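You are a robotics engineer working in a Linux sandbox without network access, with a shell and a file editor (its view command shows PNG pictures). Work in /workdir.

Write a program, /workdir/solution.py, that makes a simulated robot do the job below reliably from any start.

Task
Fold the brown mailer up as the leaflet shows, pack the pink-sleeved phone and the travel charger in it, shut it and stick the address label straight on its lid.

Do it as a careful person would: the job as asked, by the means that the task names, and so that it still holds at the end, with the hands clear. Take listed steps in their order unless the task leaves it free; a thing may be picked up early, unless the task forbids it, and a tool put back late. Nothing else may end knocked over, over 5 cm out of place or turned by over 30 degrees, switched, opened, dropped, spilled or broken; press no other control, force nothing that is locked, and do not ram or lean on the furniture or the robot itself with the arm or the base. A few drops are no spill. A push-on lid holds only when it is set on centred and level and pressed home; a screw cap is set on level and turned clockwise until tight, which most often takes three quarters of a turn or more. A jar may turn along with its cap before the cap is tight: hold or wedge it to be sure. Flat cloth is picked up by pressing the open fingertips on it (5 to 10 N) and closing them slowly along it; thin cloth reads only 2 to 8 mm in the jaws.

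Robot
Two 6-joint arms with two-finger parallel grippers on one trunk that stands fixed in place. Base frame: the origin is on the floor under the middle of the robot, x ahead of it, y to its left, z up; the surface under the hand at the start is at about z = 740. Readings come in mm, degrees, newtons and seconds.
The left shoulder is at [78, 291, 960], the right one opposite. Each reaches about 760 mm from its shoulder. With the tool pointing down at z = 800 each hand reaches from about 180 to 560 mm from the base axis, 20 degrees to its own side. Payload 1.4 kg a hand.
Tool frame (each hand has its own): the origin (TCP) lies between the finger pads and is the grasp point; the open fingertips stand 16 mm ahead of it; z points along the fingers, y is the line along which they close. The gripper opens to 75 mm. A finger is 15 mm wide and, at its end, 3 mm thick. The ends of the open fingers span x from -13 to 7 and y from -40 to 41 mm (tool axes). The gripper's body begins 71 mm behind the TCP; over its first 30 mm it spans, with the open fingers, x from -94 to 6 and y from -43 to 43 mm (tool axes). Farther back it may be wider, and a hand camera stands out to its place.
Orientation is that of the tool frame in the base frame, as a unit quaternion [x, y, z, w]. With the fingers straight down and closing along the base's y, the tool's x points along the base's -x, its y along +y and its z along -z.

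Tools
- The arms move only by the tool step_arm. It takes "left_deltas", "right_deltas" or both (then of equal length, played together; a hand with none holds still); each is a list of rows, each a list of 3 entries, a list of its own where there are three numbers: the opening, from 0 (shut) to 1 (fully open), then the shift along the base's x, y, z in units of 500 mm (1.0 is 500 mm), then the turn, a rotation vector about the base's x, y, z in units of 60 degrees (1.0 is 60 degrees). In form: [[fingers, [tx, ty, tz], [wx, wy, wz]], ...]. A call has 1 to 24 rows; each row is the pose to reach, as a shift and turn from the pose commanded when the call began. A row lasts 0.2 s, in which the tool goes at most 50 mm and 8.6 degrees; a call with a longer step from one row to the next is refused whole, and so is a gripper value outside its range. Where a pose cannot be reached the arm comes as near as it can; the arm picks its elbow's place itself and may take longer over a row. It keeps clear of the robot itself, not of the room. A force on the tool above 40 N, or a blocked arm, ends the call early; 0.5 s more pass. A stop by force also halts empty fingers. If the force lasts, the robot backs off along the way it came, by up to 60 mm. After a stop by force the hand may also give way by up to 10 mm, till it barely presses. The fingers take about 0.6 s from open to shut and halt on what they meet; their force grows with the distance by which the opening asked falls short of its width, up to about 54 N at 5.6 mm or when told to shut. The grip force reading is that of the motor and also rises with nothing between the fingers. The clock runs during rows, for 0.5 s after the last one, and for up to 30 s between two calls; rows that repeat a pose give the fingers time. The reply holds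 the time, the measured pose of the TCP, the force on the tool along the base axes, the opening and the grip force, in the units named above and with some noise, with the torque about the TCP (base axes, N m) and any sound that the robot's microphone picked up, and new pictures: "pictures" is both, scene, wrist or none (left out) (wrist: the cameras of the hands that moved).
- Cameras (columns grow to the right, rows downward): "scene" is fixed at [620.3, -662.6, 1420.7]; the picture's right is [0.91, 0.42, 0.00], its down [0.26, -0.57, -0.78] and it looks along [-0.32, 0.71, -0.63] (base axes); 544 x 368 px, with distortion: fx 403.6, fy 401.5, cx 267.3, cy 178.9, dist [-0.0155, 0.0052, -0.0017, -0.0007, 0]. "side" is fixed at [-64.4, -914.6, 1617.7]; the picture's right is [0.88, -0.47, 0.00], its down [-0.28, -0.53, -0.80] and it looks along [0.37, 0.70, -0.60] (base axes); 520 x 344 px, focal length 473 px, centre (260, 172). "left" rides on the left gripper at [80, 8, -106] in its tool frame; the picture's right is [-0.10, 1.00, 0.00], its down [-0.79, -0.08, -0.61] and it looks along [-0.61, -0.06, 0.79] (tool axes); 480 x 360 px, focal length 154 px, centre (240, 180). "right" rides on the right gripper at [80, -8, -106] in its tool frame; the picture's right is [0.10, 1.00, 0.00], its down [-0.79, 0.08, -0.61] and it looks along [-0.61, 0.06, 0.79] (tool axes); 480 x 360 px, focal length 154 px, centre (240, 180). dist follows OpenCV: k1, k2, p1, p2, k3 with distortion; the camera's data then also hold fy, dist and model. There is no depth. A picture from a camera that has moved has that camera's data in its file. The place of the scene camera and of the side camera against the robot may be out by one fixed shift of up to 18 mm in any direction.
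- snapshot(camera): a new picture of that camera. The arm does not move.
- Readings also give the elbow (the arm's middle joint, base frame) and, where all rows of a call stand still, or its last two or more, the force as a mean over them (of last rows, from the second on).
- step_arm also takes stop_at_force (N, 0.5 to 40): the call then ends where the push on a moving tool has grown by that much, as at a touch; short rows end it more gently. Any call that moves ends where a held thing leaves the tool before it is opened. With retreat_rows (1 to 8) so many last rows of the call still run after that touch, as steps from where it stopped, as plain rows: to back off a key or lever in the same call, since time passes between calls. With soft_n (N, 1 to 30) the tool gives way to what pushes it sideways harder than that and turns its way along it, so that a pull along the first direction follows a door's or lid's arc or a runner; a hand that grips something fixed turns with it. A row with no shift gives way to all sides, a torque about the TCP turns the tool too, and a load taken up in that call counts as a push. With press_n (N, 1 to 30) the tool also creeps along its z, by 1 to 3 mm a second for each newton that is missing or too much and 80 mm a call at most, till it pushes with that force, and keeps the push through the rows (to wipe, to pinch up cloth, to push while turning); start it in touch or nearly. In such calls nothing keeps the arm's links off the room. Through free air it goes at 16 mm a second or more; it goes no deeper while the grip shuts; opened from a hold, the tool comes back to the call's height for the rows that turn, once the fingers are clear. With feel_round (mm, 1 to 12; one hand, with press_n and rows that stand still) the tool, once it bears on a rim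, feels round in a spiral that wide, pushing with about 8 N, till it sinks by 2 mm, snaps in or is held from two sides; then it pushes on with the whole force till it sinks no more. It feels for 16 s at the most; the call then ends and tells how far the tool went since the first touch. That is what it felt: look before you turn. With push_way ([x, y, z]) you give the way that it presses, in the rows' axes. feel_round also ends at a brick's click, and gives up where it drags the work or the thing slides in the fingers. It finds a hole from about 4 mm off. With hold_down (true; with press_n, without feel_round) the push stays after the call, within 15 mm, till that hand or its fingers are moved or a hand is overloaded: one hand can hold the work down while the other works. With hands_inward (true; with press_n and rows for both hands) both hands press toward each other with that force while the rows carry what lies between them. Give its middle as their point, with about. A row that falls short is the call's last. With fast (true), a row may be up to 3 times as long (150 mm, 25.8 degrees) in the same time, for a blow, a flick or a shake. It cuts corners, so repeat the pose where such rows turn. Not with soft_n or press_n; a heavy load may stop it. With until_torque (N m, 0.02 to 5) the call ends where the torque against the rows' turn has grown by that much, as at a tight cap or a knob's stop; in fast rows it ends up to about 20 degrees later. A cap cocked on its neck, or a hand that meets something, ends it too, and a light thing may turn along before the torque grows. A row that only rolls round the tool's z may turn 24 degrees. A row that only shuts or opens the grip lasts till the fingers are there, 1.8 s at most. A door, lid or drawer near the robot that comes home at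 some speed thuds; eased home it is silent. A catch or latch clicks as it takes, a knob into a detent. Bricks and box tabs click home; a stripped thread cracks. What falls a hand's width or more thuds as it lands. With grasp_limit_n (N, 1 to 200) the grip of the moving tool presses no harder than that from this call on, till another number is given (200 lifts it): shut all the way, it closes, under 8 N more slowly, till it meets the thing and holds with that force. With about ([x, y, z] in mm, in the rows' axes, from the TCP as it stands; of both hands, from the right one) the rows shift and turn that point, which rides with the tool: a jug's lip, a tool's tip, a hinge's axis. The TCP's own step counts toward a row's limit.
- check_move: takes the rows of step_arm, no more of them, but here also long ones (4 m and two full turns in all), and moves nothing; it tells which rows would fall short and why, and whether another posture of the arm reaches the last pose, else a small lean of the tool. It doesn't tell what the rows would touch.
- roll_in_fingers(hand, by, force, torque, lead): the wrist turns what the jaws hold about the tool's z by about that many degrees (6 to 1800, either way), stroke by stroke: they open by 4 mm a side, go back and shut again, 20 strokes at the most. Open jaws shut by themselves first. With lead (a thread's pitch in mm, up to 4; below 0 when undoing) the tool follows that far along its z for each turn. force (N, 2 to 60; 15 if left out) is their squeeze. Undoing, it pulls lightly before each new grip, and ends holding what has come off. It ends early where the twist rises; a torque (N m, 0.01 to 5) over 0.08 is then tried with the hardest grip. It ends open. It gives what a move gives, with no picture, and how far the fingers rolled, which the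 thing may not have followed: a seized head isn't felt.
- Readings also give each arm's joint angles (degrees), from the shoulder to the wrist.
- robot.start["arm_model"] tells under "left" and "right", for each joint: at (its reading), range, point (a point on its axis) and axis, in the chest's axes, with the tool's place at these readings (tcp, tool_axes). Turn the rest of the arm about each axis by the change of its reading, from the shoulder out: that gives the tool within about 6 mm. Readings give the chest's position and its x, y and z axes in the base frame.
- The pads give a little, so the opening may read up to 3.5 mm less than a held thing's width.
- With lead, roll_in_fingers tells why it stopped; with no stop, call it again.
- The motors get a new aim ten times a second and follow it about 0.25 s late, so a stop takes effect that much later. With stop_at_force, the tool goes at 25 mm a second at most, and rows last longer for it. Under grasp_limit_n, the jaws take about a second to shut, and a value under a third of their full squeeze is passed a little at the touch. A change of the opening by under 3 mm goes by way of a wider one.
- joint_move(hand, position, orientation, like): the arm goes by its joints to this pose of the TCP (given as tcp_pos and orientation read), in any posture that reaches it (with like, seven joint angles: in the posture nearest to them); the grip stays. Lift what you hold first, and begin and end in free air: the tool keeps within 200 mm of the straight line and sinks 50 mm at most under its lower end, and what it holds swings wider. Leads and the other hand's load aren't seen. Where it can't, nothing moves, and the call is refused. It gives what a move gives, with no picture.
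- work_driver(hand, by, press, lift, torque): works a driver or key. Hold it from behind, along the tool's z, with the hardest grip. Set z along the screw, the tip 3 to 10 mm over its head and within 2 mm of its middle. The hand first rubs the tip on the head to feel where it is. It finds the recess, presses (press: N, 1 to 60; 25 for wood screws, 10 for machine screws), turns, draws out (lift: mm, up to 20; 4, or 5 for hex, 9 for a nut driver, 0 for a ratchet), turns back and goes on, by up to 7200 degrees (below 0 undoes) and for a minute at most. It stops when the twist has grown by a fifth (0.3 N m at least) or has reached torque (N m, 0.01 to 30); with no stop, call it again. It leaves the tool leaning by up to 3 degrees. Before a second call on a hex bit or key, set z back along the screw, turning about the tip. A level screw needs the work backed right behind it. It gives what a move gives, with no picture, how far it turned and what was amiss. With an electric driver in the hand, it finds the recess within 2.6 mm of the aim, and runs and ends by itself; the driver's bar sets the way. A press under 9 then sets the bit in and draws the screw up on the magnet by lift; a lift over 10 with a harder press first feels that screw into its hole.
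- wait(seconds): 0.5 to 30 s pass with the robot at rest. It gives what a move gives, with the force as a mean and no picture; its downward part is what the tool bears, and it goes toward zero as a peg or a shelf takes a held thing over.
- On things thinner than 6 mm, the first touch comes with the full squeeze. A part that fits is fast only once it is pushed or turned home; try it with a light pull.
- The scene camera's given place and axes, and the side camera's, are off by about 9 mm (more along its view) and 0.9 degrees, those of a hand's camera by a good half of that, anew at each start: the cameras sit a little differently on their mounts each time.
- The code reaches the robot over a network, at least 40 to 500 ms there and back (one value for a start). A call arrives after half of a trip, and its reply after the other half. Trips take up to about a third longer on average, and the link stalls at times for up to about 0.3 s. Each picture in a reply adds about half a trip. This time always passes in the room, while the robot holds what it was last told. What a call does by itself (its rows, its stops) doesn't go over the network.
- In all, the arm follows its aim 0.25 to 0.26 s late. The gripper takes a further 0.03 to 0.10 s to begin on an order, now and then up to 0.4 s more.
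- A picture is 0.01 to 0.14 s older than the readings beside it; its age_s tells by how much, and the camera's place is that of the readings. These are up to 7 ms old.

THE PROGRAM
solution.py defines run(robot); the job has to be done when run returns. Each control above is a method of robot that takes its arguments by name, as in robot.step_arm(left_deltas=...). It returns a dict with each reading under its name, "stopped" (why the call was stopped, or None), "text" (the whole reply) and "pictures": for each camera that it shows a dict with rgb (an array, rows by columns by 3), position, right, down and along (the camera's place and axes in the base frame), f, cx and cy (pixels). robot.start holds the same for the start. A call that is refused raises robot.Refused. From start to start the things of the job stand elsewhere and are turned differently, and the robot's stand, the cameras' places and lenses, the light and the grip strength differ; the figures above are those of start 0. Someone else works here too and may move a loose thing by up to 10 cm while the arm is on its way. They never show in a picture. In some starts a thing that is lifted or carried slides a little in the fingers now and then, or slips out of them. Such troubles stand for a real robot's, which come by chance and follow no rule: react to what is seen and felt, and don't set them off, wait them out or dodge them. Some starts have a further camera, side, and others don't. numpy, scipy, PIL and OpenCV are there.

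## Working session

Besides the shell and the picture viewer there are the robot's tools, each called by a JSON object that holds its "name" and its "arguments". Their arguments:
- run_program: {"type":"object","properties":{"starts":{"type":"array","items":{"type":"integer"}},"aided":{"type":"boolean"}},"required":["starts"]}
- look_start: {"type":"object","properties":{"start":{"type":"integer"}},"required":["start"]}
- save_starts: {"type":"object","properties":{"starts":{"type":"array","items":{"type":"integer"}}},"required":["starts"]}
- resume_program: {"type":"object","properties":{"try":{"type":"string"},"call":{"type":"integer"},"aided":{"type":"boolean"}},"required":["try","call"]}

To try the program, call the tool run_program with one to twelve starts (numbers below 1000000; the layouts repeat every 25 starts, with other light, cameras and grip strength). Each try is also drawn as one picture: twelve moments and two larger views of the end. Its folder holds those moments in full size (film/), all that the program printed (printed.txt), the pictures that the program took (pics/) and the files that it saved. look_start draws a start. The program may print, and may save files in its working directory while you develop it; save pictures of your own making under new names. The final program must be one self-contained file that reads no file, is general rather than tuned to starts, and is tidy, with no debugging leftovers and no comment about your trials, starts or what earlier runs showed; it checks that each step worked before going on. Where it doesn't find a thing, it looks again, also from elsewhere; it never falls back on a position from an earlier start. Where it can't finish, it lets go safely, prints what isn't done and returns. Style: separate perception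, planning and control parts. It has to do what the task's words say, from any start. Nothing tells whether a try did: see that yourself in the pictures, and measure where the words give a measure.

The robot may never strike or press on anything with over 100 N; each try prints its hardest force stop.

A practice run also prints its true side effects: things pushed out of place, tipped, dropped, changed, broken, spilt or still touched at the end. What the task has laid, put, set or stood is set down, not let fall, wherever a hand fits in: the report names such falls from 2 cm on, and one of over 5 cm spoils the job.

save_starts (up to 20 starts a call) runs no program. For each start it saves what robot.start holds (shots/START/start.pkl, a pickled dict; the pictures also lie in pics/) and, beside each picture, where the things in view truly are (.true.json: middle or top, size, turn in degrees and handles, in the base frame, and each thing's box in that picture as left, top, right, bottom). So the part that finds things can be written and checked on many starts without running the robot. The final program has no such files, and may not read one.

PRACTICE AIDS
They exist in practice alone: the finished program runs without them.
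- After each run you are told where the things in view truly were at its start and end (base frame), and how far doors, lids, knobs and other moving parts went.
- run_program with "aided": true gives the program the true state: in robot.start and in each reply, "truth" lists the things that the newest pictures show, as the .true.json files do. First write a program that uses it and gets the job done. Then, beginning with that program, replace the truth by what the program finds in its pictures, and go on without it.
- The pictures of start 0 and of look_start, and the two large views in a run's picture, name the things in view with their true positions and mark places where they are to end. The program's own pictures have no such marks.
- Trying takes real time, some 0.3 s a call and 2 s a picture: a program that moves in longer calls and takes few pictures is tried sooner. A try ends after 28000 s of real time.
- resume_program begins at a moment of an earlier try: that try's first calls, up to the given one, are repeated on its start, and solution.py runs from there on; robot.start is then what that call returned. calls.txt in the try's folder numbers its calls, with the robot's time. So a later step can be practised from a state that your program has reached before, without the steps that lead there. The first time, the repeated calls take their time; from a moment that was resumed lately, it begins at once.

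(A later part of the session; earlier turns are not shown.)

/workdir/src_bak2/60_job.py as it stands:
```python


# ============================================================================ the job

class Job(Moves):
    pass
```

View /workdir/v/a.png

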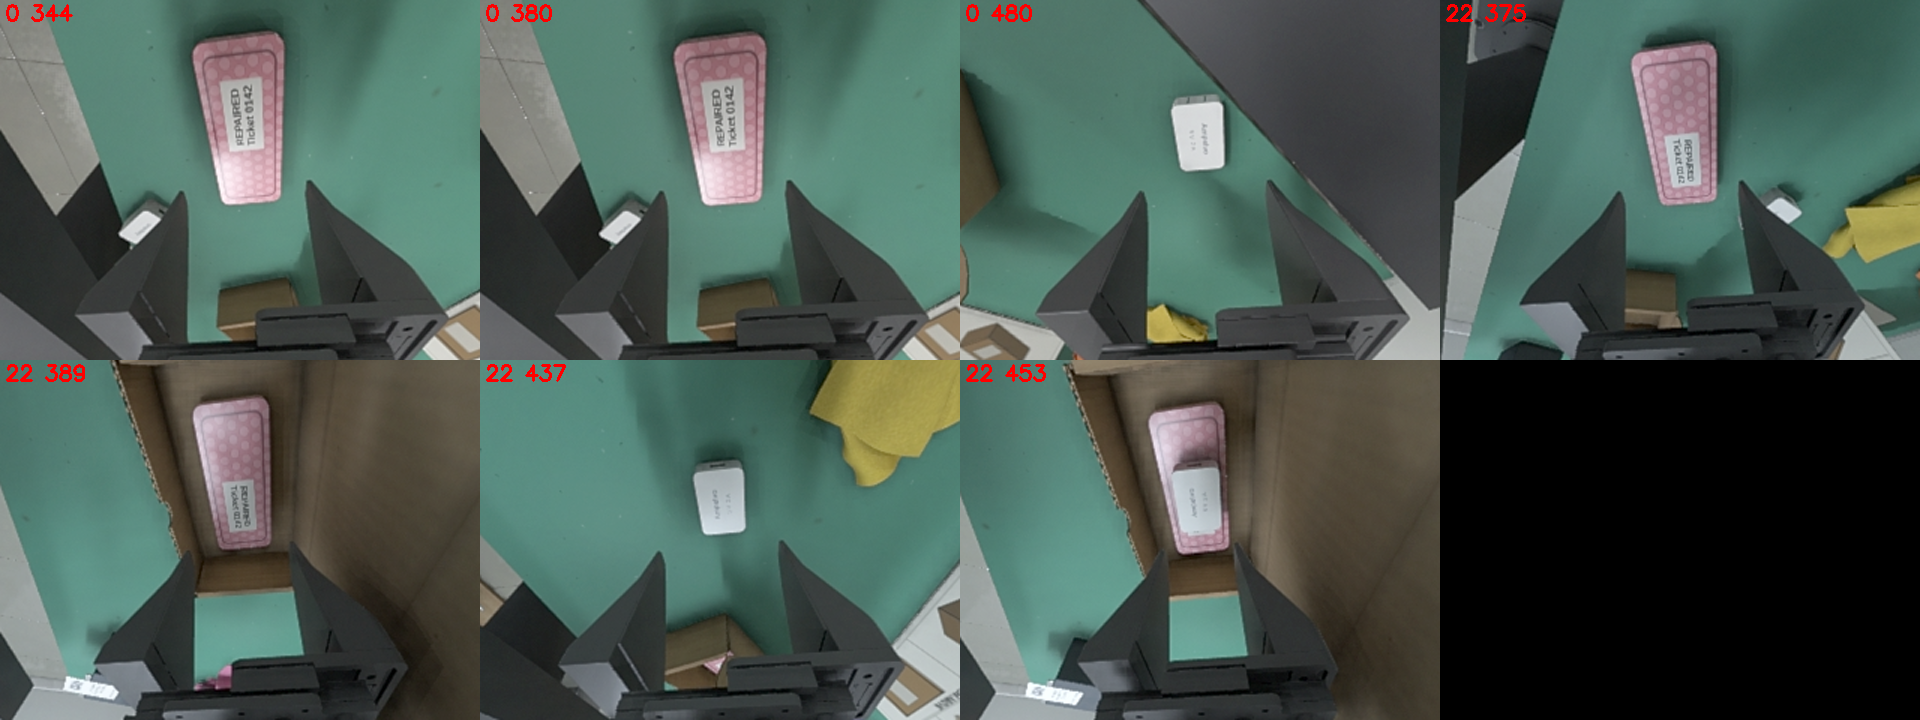

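```bash
cd /workdir && sed -n '/== fold the side/,$p' runs/076_start1/log.txt | cut -c1-170 | head -48; echo; sed -n '/== pack/,$p' runs/076_start6/log.txt | grep -v "^wing\|^behind\|^clamped\|^in[56]" | cut -c1-200
```

```text
== fold the side walls t=767
edge l[-203.2 -8.5 4. ] e[-5.9 -4.9 1.5] F[5.3 0.8 -5.2] g44 | 396,-8,741 -89 t0 lbe=90
lifted l[-154.2 -8.6 88.3] e[7.6 -4.4 -1.5] F[2. 0.1 -0.7] g44 | low=38 lwt=13 liw=12
up l[-144. -6.7 87. ] e[2.9 -1.2 0.8] F[0.9 0.5 -0.1] g75 | low=79 lwt=7 liw=6
over l[-106.5 -17.4 84.2] e[-2.2 -1.1 -1.8] F[1.8 0. -1.2] g75 | low=90 lwt=22 liw=13
level l[-81.4 -16.8 40.4] e[-1.3 0.2 0.1] F[0.9 0.2 -2. ] g75 | lwt=84
near l[-88.1 -19. 22.2] e[1. 6.2 4.4] F[0.5 -0.4 -1.1] g27 | fw=86 lwt=97 liw=60
SPOILT
FIT#262 [406.7 -10.8 -90.3] in436 sh0.78 fo0.63 d[10.7 -2.8 -1.3] fw=79(84) low=50(51) lwt=48(54) liw=38(29) rfe=80(90)
FIT#264 [407.3 -10.5 -90.5] in444 sh0.78 fo0.62 d[11.3 -2.5 -1.5] fw=76(84) lwt=48(54) liw=38(29) rfe=80(90)
again l[-70. -12. 77.8] e[7.6 6.1 24.4] F[ 5.8 3.1 -10.4] g68 | fw=83 lfe=100 lwt=54 liw=30 lbe=105
near l[-86.2 -2.9 61.1] e[2.9 22.2 43.3] F[ 2.7 2.6 -18.5] g27 | lfe=103 lwt=68 liw=36 lbe=109
squeezed l[-96.8 -3. 61.6] e[-2. 15. 37.6] F[ 2.5 3. -17. ] g7 | lfe=91 lwt=70 liw=103 lbe=92 TAB u84.50 z3.26
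eased l[-95.4 -3.6 60.2] e[-0.6 14.4 56.2] F[ 3.5 6.4 -26.9] g12 | 397,-8,741 -89 t0 lfe=98 lwt=68 liw=62 lbe=100
open l[-90.5 -3.7 59.1] e[4.3 14.3 55.1] F[ 3.1 6.4 -26.4] g22 | lfe=95 lwt=64 liw=53 lbe=96
squeezed l[-95.7 -2.5 61.6] e[-0.9 15.5 37.6] F[ 2.5 3.1 -17.1] g7 | lfe=92 lwt=72 liw=100 lbe=92 TAB u82.70 z3.27
eased l[-94.2 -3.4 59.7] e[0.6 14.6 55.7] F[ 3.4 6.4 -26.6] g12 | lfe=100 lwt=65 liw=61 lbe=102
open l[-89.7 -3. 59.1] e[5.1 15. 55.1] F[ 3.1 6.4 -26.3] g23 | lfe=97 lwt=64 liw=55 bw=83 lbe=98
FIT#284 [407.4 -9.6 -90.5] in489 sh0.84 fo0.64 d[10.4 -1.6 -1.5] fw=78(82) low=54(53) lwt=46(54) liw=64(55) rfe=79(89)
FIT#286 [407.7 -9.2 -90.7] in446 sh0.81 fo0.63 d[10.7 -1.2 -1.7] fw=77(82) lwt=46(54) liw=64(55) rfe=79(89) rbe=85(90)
again l[-77.3 -19. 42.5] e[0.4 2.6 0.8] F[1.3 -0.3 -0.9] g58 | lfe=90 low=82 lwt=57 liw=58 lbe=90
near l[-88.1 -21.3 20.2] e[1. 3.9 2.4] F[0.4 -0.5 -0.3] g26 | low=89 lwt=63 liw=97
squeezed l[-96.1 -20.4 20.7] e[-1.3 -2.4 -3.3] F[-0.3 -0.3 2.1] g9 | 397,-8,742 -89 t0 low=90 lwt=67 liw=112 TAB u91.81 z3.18
eased l[-95.2 -19.2 4.2] e[-0.4 -1.2 0.2] F[-0.3 0. 0.3] g12 | 397,-8,741 -89 t0 lwt=69 liw=109 TAB u89.78 z3.06
open l[-93.8 -18.8 3.9] e[1. -0.8 -0.1] F[-0.4 -0.1 0.5] g22 | lwt=67 liw=104 TAB u83.54 z3.98
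squeezed l[-95.6 -15.1 26. ] e[-0.8 2.9 2. ] F[0.2 -0.1 -0.6] g9 | 397,-8,742 -89 t0 liw=113 TAB u91.85 z3.27
eased l[-94.2 -16. 6.4] e[0.6 2. 2.4] F[-0.2 -0.3 -0.3] g12 | 397,-8,741 -89 t0 lwt=69 liw=109 TAB u89.69 z3.10
open l[-94. -15.9 5.5] e[0.8 2.1 1.5] F[-0.4 -0.5 0.4] g22 | lwt=67 liw=105 TAB u83.74 z3.95
FIT#306 [408.2 -9.5 -91. ] in446 sh0.83 fo0.61 d[11.2 -1.5 -2. ] fw=78(83) low=54(52) lwt=46(35) liw=64(63) rfe=79(89) rbe=84(90)
FIT#308 [408.1 -9.2 -91. ] in417 sh0.83 fo0.61 d[11.1 -1.2 -2. ] fw=77(83) lwt=46(35) rfe=79(89) rbe=83(90)
again l[-77.9 -18.8 42.2] e[-0.2 2.9 0.5] F[1.4 -0.4 0.1] g58 | low=81 lwt=41 liw=76
  #314 step_arm stopped in row 12 (left hand): the held thing left the tool; the commanded pose is now the measured one
near l[-87.1 -23.2 16. ] e[2. 2. -1.8] F[0.1 -0.8 1.8] g26 | 395,-8,741 -90 t0 fw=85 low=89 liw=120 bw=85
squeezed l[-95.5 -21.8 19. ] e[-0.7 -3.8 -5. ] F[-0.6 -0.5 3. ] g8 | 396,-8,742 -90 t0 lwt=57 liw=122 TAB u91.84 z4.22
eased l[-93.9 -19.1 4.2] e[0.9 -1.1 0.2] F[-0.5 0. 0.4] g12 | 396,-8,741 -90 t0 liw=120 TAB u88.71 z4.43
open l[-96.6 -19.2 4.4] e[-1.8 -1.2 0.4] F[0.1 0.1 -0.1] g22 | lwt=55 TAB u86.53 z4.73
squeezed l[-94.8 -16.1 25.7] e[-0. 1.9 1.7] F[-0. 0. -0.4] g8 | lwt=57 liw=122 TAB u91.85 z4.24
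eased l[-93.4 -15.4 5.6] e[1.4 2.6 1.6] F[-0.2 -0.3 -0.1] g12 | liw=120 TAB u89.02 z4.40
open l[-91.6 -15.8 4.3] e[3.2 2.2 0.3] F[-0.7 -0.4 0.9] g22 | lwt=54 liw=116 TAB u82.00 z5.72
FIT#331 [407.4 -9.2 -91.8] in397 sh0.76 fo0.57 d[11.4 -1.2 -1.8] fw=78(84) low=57(52) lwt=48(24) liw=38(72) rfe=79(89) rbe=83(89)
FIT#333 [407.8 -9.6 -91.9] in393 sh0.74 fo0.57 d[11.8 -1.6 -1.9] fw=78(84) lwt=48(24) liw=38(72) rfe=79(89) rbe=82(89)
could not fold the side walls: the card did not stay folded in 4 tries
again l[-59.8 1.5 83.1] e[17.7 19.6 29.7] F[1.8 0.8 -6.2] g67 | lfe=97 lwt=62 liw=61 lbe=96 lid=-0
near l[-65.9 -9.2 29.6] e[23.2 16. 11.8] F[-2.1 -0.9 -1.7] g25 | lfe=89 lwt=56 liw=108 bw=82 lbe=89
squeezed l[-75. -12. 27.8] e[19.8 6. 3.8] F[-2.9 -0.4 0.8] g4 | lwt=54 TAB u74.69 z7.83
eased l[-66.7 -7.5 19.9] e[28.1 10.5 15.9] F[-3. 0.7 -4.3] g11 | 396,-7,741 -90 t0 lwt=58 liw=101 TAB u71.83 z8.58
open l[-61.1 -7.3 20.9] e[33.7 10.7 16.9] F[-3.7 0.9 -4.2] g21 | 397,-7,741 -90 t0  TAB u70.96 z8.94
squeezed l[-79.5 -11.2 30.3] e[15.3 6.8 6.3] F[-2. 0. -1.1] g4 | 396,-4,741 -90 t0 lwt=52 liw=109 TAB u73.92 z8.30

== pack the phone and the charger t=1067
pinch r[44.2 -60.7 47.2] e[-0.8 -2.6 -0.4] F[0. 0.3 -0. ] g2 | 380,-9,743 -91 t1 fw=88 lid=0
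carried r[45.1 -57.8 47.7] e[0.1 0.3 0.1] F[-0.1 0.1 -0.3] g2 | 388,18,743 -66 t1 
FIT#360 [401.6 18.7 -65. ] in539 sh0.89 fo0.78 d[12.6 0.7 1. ] fw=88(88) lfe=77(90) lwt=90(80) liw=90(99) rlw=0(-6) rwt=90(80) riw=90(99)
   again phone [-0.3  1.8  0.1] 79 0.99 0.99
grip l[-336.9 165.4 4.7] e[-1.1 -1.7 -1.3] F[-0.1 -0.1 0.7] g56 | 389,18,741 -66 t0 
low l[-2.3 -2.5 14.1] e[-2.3 -1.5 -4.9] F[-0. -0.1 1.7] g56 | 
set l[-3.1 -3.3 8.7] e[-3.1 -2.3 -0.3] F[0.1 0.1 -1.9] g56 | 
   again phone [-0.5  0.   0.2] 72 0.99 0.9
FIT#379 [401.9 19.4 -65.1] in523 sh0.91 fo0.79 d[12.9 1.4 0.9] lfe=80(90) lwt=90(80) liw=90(99) rlw=0(-6) rwt=90(80) riw=90(99)
   packed phone [ 0.3 -1.9  3. ] 0.37804291434071047
   again charger [0. 0. 0.] 0 0.0 0.0
   found charger [ 400.6  286.8 -169.6] 80 1.73
   again charger [-0.8 -1.6 -0.3] 80 1.0 1.0
grip l[-243.9 109.1 6.4] e[-1.8 -0.7 -1.6] F[0.3 -0.1 0.9] g37 | 
low l[-2.7 0.3 35.4] e[-2.7 1.3 -2.6] F[-0.1 -0.2 1.6] g37 | 
set l[-3.7 -0.2 27. ] e[-3.7 0.8 -1. ] F[0.1 -0.1 -1.1] g37 | 
   again charger [ 0.8  1.6 -0. ] 56 0.9 0.7
FIT#401 [401.3 19.2 -65.1] in528 sh0.92 fo0.78 d[12.3 1.2 0.9] lfe=82(90) lwt=90(80) liw=90(99) rbe=85(90) rlw=0(-6) rwt=90(80) riw=90(99)
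   packed charger [-1.  1. 20.] -0.08633205181030235
CP 5 401
== fold the lid's wings t=1181
pinch r[44.7 -59.3 45.1] e[-0.3 -1.2 -2.4] F[0.3 -0.2 1.2] g2 | 389,19,742 -66 t0 
carried r[42.9 -59.1 46.5] e[-2.1 -1. -1.1] F[0.5 0. 1. ] g2 | 386,24,743 -89 t1 
FIT#408 [398.4 22.5 -89.2] in559 sh0.91 fo0.76 d[12.4 -0.5 -0.2] lfe=81(90) lwt=90(80) liw=90(99) rfe=85(90) rbe=83(90) rlw=0(-6) rwt=90(80) riw=90(99)
FIT#422 [396.2 24.8 -89.2] in592 sh0.91 fo0.81 d[11.2 1.8 0.8] lfe=82(90) lwt=90(80) liw=90(99) rfe=85(90) rbe=83(90) rwt=90(80) riw=90(99)
FIT#436 [395. 21.9 -90. ] in556 sh0.91 fo0.76 d[12. -0.1 -0. ] lfe=83(90) lwt=90(80) liw=90(99) rfe=85(90) rbe=82(90) rwt=90(80) riw=90(99)
CP 6 436
== shut the lid t=1312
tuck r[68.8 29.5 176.9] e[0.8 -1.3 -2.7] F[-0.9 1.5 -0.9] g2 | 384,23,741 -90 t0 tf=75
on l[-18.2 34.5 179.6] e[-0.2 0.3 -1.5] F[0.1 0.4 -3.4] g0 | 
half l[-19.2 -37.5 112.4] e[-1.2 5.4 1.6] F[0.5 1.9 -2.7] g0 | bw=88 lid=48 tf=102
both l[-19.1 -38. 112. ] e[-1.1 4.8 1.2] F[0.5 2.1 -3. ] g0 r[6. 34. 89.5] e[2. 1.1 -0.2] F[-0.1 -2.1 -1.8] g0 | 
bent l[-19.6 -39.1 94.5] e[-1.6 -1.2 -4.8] F[0.6 5.7 -0.9] g0 r[5. 29.4 86.7] e[1. -1.6 -1.3] F[0.6 -4.5 -3.6] g0 | lid=56 tf=115
off l[-23.7 -82.7 85.9] e[0.4 0.6 0.2] F[0.3 -0.1 0.4] g0 r[4.6 23. 75.4] e[0.6 0.2 -2.2] F[0.3 -2.5 -3.9] g0 | lwt=80 llw=91 fw=88 bw=88 lid=74 tf=98 rlw=91 row=90 rbe=90 rwt=80 riw=99
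down r[4.7 19.1 60.8] e[0.7 0.5 -4.1] F[0.2 -0.6 -6.4] g0 | lid=94 tf=86
home r[5.5 20.1 61.7] e[1.5 1.7 -0.6] F[-0. 0.1 -13.4] g0 | 
FIT#461 [396.9 23.6 -89.8] in736 sh0.92 fo0.91 d[12.9 0.6 0.2] lfe=83(90) lwt=90(80) liw=90(99) rfe=85(90) rbe=83(90) row=97(90) rwt=90(80) riw=90(99)
CP 7 461
== stick on the label t=1394
   found label [ 447.7 -446.3  -84.9] 80 1.63
   label turns (25, -90, 0) 43.09317933508486
FIT#469 [436.4 31.4 -73. ] in726 sh0.90 fo0.90 d[11.4 0.4 -0. ] lfe=82(90) low=96(90) lwt=90(80) liw=90(99) rfe=85(90) rbe=84(90) row=99(90) rwt=90(80) riw=90(99)
FIT#474 [459.7 42.9 -62. ] in700 sh0.88 fo0.87 d[11.7 0.9 1. ] lfe=83(90) low=96(90) lwt=90(80) liw=90(99) rfe=85(90) rbe=85(90) row=101(90) rwt=90(80) riw=90(99)
   again label [-0.7 -2.  -0.8] 80 1.0 1.0
shut r[420.5 -256.7 86.3] e[0.7 3.2 2.3] F[-0. -0.5 -0.3] g0 | 448,42,741 -63 t0 
laid r[16.8 -23.9 65.1] e[-3.2 -3.9 -2.4] F[0.8 -2.3 2.5] g0 | fw=91
wiped r[23.3 -17. 60.9] e[3.3 17. -0.6] F[0.1 -2.7 -1.6] g0 | tf=87
  #501 step_arm stopped in row 14 (right hand): the force on the tool passed its limit at 40 N (the readings are from after the stop); the commanded pose is now the measured one
could not stick on the label: stopped in row 14 (right hand): the force on the tool passed its limit at 40 N (the readings are from after the stop); the commanded pose is now the measured one
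could not stick on the label: the label is nowhere to be seen
Traceback run:2303 experiment:2316 steps:2291 AssertionError()
calls 531 real 1603
```

```bash
cd /workdir && ls && wc -l src/*.py && cat mk.py
```

```text
cal.pkl
clear.py
col.py
dims.py
dry.py
dv.py
ed.py
folded.pkl
geo.py
guard.py
hull.py
lay.py
maps.pkl
mk.py
mont.py
o1
o2
opt.py
pics
poses.pkl
rect.py
runs
scan.py
shots
show_true.py
sight.pkl
sol_073.py
solution.py
sr.py
src
src_bak1
src_bak2
src_bak3
src_bak4
start0
summ.py
t1.py
t10.py
t11.py
t12.py
t13.py
t14.py
t15.py
t16.py
t17.py
t18.py
t19.py
t2.py
t20.py
t21.py
t22.py
t3.py
t30.py
t31.py
t32.py
t33.py
t34.py
t35.py
t36.py
t37.py
t4.py
t40.py
t41.py
t42.py
t43.py
t44.py
t45.py
t5.py
t6.py
t7.py
t8.py
t9.py
tb.py
things.pkl
v
    98 src/00_head.py
   127 src/10_model.py
   401 src/20_see.py
   311 src/30_arm.py
   212 src/40_plan.py
   104 src/45_route.py
   181 src/50_bench.py
   540 src/55_moves.py
   239 src/60_job.py
    68 src/ctl0.py
    93 src/dev.py
    13 src/e1.py
    17 src/e2.py
    16 src/e3.py
    17 src/e4.py
    25 src/e5.py
    21 src/e6.py
    16 src/x1.py
    21 src/x10.py
    15 src/x11.py
    24 src/x12.py
    15 src/x13.py
    16 src/x14.py
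     8 src/x15.py
     5 src/x16.py
     3 src/x17.py
    11 src/x18.py
     6 src/x19.py
    15 src/x2.py
    10 src/x20.py
    26 src/x21.py
     6 src/x22.py
     4 src/x23.py
    14 src/x24.py
    20 src/x25.py
     2 src/x26.py
    12 src/x3.py
     2 src/x30.py
     2 src/x31.py
     8 src/x32.py
     3 src/x33.py
     7 src/x34.py
    17 src/x4.py
    19 src/x5.py
     9 src/x6.py
    20 src/x7.py
    21 src/x8.py
    19 src/x9.py
  2859 total
import sys,glob,pickle,zlib,base64,re
# mk.py EXP [RUN CP]: build solution.py from the modules, the dev harness and an experiment
src=''.join(open(f).read() for f in sorted(glob.glob('src/[0-9]*.py')))
if sys.argv[1]!='final':
    st=[]
    for a,c in zip(sys.argv[2::2],sys.argv[3::2]):
        r=a.split('_');d=sorted(glob.glob(f'runs/{int(r[0]):03d}_*{"start"+r[1] if r[1:] else ""}'))[0];b=open(f'{d}/cp_{c}.pkl','rb').read();p=pickle.loads(b);print('resume',d[5:],p['n'])
        st.append((base64.b64encode(zlib.compress(b)).decode(),p['n'],[float(x) for h in ('left','right') for x in p['job'][2]['rig'][2]['hands'][h][2]['q']]))
    src+=open('src/dev.py').read()+f'\nSTATES={st}\nSTATE,N0=STATES[0][:2] if STATES else ("",0)\n'+open(f'src/{sys.argv[1]}.py').read()
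else:
    src=''.join(l for l in src.splitlines(True) if not l.rstrip().endswith('#dev') and not l.strip().startswith('tell('))
    src=re.sub(r'\n{4,}','\n\n\n',src)
compile(src,'solution.py','exec');open('solution.py','w').write(src)
```

```bash
cd /workdir && cat src/60_job.py
```

```text
# ============================================================================ the job

def angles(crease, *values):
    return [{crease: angle} for angle in values]


class Job(Moves):
    """The steps of the job. Each acts, looks whether it worked, and tries again if not."""

    def attempt(self, name, step):
        """Run a step; after trouble, leave the hands clear and say what went wrong."""
        try:
            step(self)
            return True
        except Trouble as trouble:
            print(f"could not {name}: {trouble}")
            self.back_off()
            return False

    def achieve(self, station, act, choices, done, tries=4):
        """Bring the mailer to a station and act on it till the pictures show that it is done."""
        for _ in range(tries):
            if done(self.mailer.folds):
                break
            try:
                self.bring(station)
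                act()
            except Trouble as trouble:
                print(f"trying again: {trouble}")
                self.back_off()
            self.inspect(*choices)
        if not done(self.mailer.folds):
            raise Trouble(f"the card did not stay folded in {tries} tries")

    def bring(self, station):
        """Slide the mailer to a station: in a cage while it is flat, later by its front wall."""
        goal = np.array(stations(self.table, self.feeder)[station], float)
        for attempt in range(9):
            place, flat = self.mailer.place, self.mailer.folds["front"] < 60
            leniency = 1 + 0.15 * attempt
            if np.linalg.norm(goal[:2] - place[:2]) < 10 * leniency and abs(wrap(goal[2] - place[2])) < 3.5 * leniency:
                return
            if flat:
                slide = Slide(self.table, place, goal)
                self.make_room(slide)
                cage, places = slide.first_stroke()
                print('   slide', cage, len(places), len(slide.places), places[-1:]) #dev
                if len(places) < 2:
                    raise Trouble("the hands reach no two opposite corners of the blank")
                self.shove(cage, places)
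            else:
                self.carry(-1 if goal[1] + place[1] > 150 else 1, goal)
            self.inspect()
        raise Trouble("the mailer does not follow the hands")

    def make_room(self, slide):
        """Put the phone and the charger aside if they lie where the blank is going to be."""
        places = stations(self.table, self.feeder)

        def needed(margin):
            return (slide.swept(margin) | footprint(Mailer(places["sides"]).outlines(), margin + 18)
                    | footprint(Mailer(places["back"]).outlines() + Mailer(places["ears"]).outlines(), margin + 4))

        for kind in (PHONE, CHARGER):
            if np.any(needed(10) & (paint([self.things[kind].outline()]) > 0)):
                self.put_aside(kind, needed(24))

    def put_aside(self, kind, taken):
        other = self.things[CHARGER if kind is PHONE else PHONE]
        places = parking_places(self.table, taken | footprint([other.outline()], 16), self.things[kind])
        if not self.transfer(kind, [Thing(kind, np.add(place, (0, 0, end))) for place in places[:4] for end in (0, 180)], LEANS, 50):
            raise Trouble(f"the left hand does not reach the {kind.name}")

    def transfer(self, kind, goals, leans, height):
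        """Move the phone or the charger to the first of these places that the left hand can take it to."""
        for _ in range(6):
            thing = self.things[kind]
            options = ((grasp, goal) for grasp in grasps(kind, leans) if self.can_grasp(thing, grasp)
                       for goal in goals if self.can_grasp(goal, grasp))
            grasp, goal = next(options, (None, None))
            if grasp is None:
                return False
            try:
                self.travel(-1, Stop(shift(0, 0, 70) @ thing.pose @ grasp, OPEN))
                if self.look_again(kind):
                    self.pick(self.things[kind], grasp)
                    self.put(goal, grasp, height)
                    self.things[kind] = goal
                    self.look_again(kind)
                    return True
            except Trouble as trouble:
                print(f"trying again: {trouble}")
                self.recover(kind, grasp)
        raise Trouble(f"the {kind.name} could not be moved")

    def can_grasp(self, thing, grasp):
        return self.leeway(-1, [shift(0, 0, z) @ thing.pose @ grasp for z in (0, 70)]) > 5

    def look_again(self, kind):
        """Find a thing anew from where the hand for it is; tells whether it lies about where it was thought to."""
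        view, thing = self.rig.look("right" if kind is LABEL else "left"), self.things[kind]
        fit = Fit([view], thing, (8, 8, 6), reaches=(10, 6, 3, 3))
        print('   again', kind.name, fit.model.place - thing.place, fit.inliers, round(fit.share, 2), round(fit.found, 2)) #dev
        if fit.inliers > 40 and fit.share > 0.8:
            self.things[kind] = fit.model
            return True
        self.search(kind, [view])
        return False

    def recover(self, kind, grasp):
        """After trouble with the phone or the charger: put it back if it is still held, and look for it."""
        if abs(self.rig["left"].gap - kind.size[1]) < 4:
            with suppress(Trouble):
                self.put(self.things[kind], grasp, CARRY_HEIGHT)
        self.back_off()
        self.search(kind)

    def fold_front(self):
        self.achieve("front", lambda: self.raise_front(1),
                     [angles("front", 0, 15, 26, 40, 55, 70, 85), angles(("front_ear", 1), -28, -14, 0, 20, 35)],
                     lambda folds: folds["front"] > 68)

    def fold_back(self):
        self.achieve("back", lambda: self.raise_back(1),
                     [angles("back", 0, 12, 24, 40, 52, 66, 76, 85), angles(("back_ear", 1), -7, 20, 35)],
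                     lambda folds: folds["back"] > 74)

    def fold_ears(self):
        for wall, side in (("front", -1), ("front", 1), ("back", 1), ("back", -1)):
            ear = (wall + "_ear", side)
            self.achieve("ears", lambda: self.fold_ear(side, wall), [angles(ear, *range(-25, 96, 15))],
                         lambda folds: folds[ear] > 68)

    def fold_sides(self):
        for side in (-1, 1):
            creases = [(name, side) for name in SIDE_CREASES]
            states = [dict(zip(creases, folds)) for folds in ((0, 0, 0), (20, 0, 0), (45, 0, 0), (50, 45, 10), (52, 48, 38),
                                                              (52, 46, 64), (15, 48, 64), (90, 90, 90))]

            def roll():
                self.roll_side(side)
                self.lock_side(side)
                if self.rig.heard.count("click") < 2:
                    self.inspect(states)
                    if self.mailer.folds["outer", side] > 80:
                        self.press_home(side)

            self.achieve("sides", roll, [states], lambda folds: folds["outer", side] > 80)

    def packed(self, kind):
        """Whether a thing lies in the mailer and leaves room for the wings and the tuck flap."""
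        corners = apply(inv(self.mailer.pose), self.things[kind].outline())
        return bool(np.all(np.abs(corners[:, :2]) < (WING_U - 5, HALF_V - 9)))

    def pack(self):
        """Lay the phone in the middle of the mailer and the charger on it."""
        for kind, foot in ((PHONE, CARD), (CHARGER, CARD + PHONE.size[2])):
            for _ in range(4):
                if self.packed(kind):
                    break
                self.bring("packing")
                place = (*apply(self.mailer.pose, (0, -1, 0))[:2], self.mailer.place[2])
                goals = [Thing(kind, np.add(place, (0, 0, end)), foot) for end in (0, 180)]
                if not self.transfer(kind, goals, LEANS[:1], CARRY_HEIGHT):
                    self.put_aside(kind, footprint(self.mailer.outlines(), 40))
                self.inspect()
                print('   packed', kind.name, apply(inv(self.mailer.pose), self.things[kind].pose[:3, 3]), wrap(self.things[kind].place[2] - self.mailer.place[2], 180)) #dev
            if not self.packed(kind):
                raise Trouble(f"the {kind.name} does not lie in the mailer")

    def fold_wings(self):
        for side in (1, -1):
            self.achieve("lid", lambda: self.fold_wing(side), [angles(("wing", side), 0, 25, 50, 70, 92)],
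                         lambda folds: folds["wing", side] > 75)

    def shut(self):
        def close():
            self.crank_tuck(1)
            self.shut_lid(-1)

        states = [{"back": back, "lid": lid, "tuck": tuck} for back, lid, tuck in
                  ((85, 0, 0), (85, 0, 38), (88, 22, 50), (89, 35, 55), (90, 51, 47), (90, 70, 90), (90, 90, 90))]
        self.achieve("lid", close, [states], lambda folds: folds["lid"] > 82)

    def take_label(self):
        """Draw the label off the feeder; returns the turns of the hand that holds it."""
        def reach(turns):
            return self.leeway(1, [label.pose @ label_stance(v, z, 50, *turns) for v, z in ((-58, 40), (-41, -9), (0, 85))])

        for _ in range(4):
            label = self.search(LABEL)
            turns = next((turns for turns in LABEL_TURNS if reach(turns) > 7), max(LABEL_TURNS, key=reach))
            print('   label turns', turns, reach(turns)) #dev
            for _ in range(3):
                if turns[1] < 0 and self.mailer.place[2] < -68:
                    self.swing_box(-62 - self.mailer.place[2])
                    self.inspect()
            self.travel(1, Stop(label.pose @ label_stance(-58, 40, 50, *turns), 50))
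            if self.look_again(LABEL):
                self.peel_label(self.things[LABEL], turns)
                if not shows(self.rig.look("right"), self.things[LABEL]):
                    return turns
        raise Trouble("the label does not come off the feeder")

    def find_label_on_lid(self):
        """The label's place in the mailer's frame: u, v and its turn."""
        views = self.inspect()
        label = Thing(LABEL, (*apply(self.mailer.pose, (LABEL_U, 0, 0))[:2], self.mailer.place[2]), LID_TOP)
        fit = Fit(views, label, (12, 12, 8), reaches=(12, 7, 4, 3))
        if fit.inliers < 50:
            raise Trouble("the label is not on the lid")
        place = (*apply(inv(self.mailer.pose), fit.model.pose[:3, 3])[:2], wrap(fit.model.place[2] - self.mailer.place[2]))
        print('   label on lid', np.array(place), fit.inliers, fit.share) #dev
        return place

    def stick_label(self):
        self.lay_label(self.take_label()[1:])
        self.wipe_label(LABEL_U, 0)
        u, v, askew = self.find_label_on_lid()
        if np.hypot(u - LABEL_U, v) > 6:
            self.wipe_label(u, v)
            self.park(-1)
        if abs(askew) > 10:
            raise Trouble("the label sits askew")

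    STEPS = [("find the things", Bench.survey), ("fold up the front wall", fold_front), ("fold up the back wall", fold_back),
             ("fold in the ears", fold_ears), ("fold the side walls", fold_sides), ("pack the phone and the charger", pack),
             ("fold the lid's wings", fold_wings), ("shut the lid", shut), ("stick on the label", stick_label)]


def run(robot):
    job = Job(robot)
    for number, (name, step) in enumerate(Job.STEPS):
        if not any(job.attempt(name, step) for _ in range(2)):
            print("Not done: " + "; ".join(name for name, _ in Job.STEPS[number:]) + ".")
            return
    print("The mailer is folded, packed, shut and labelled.")
```

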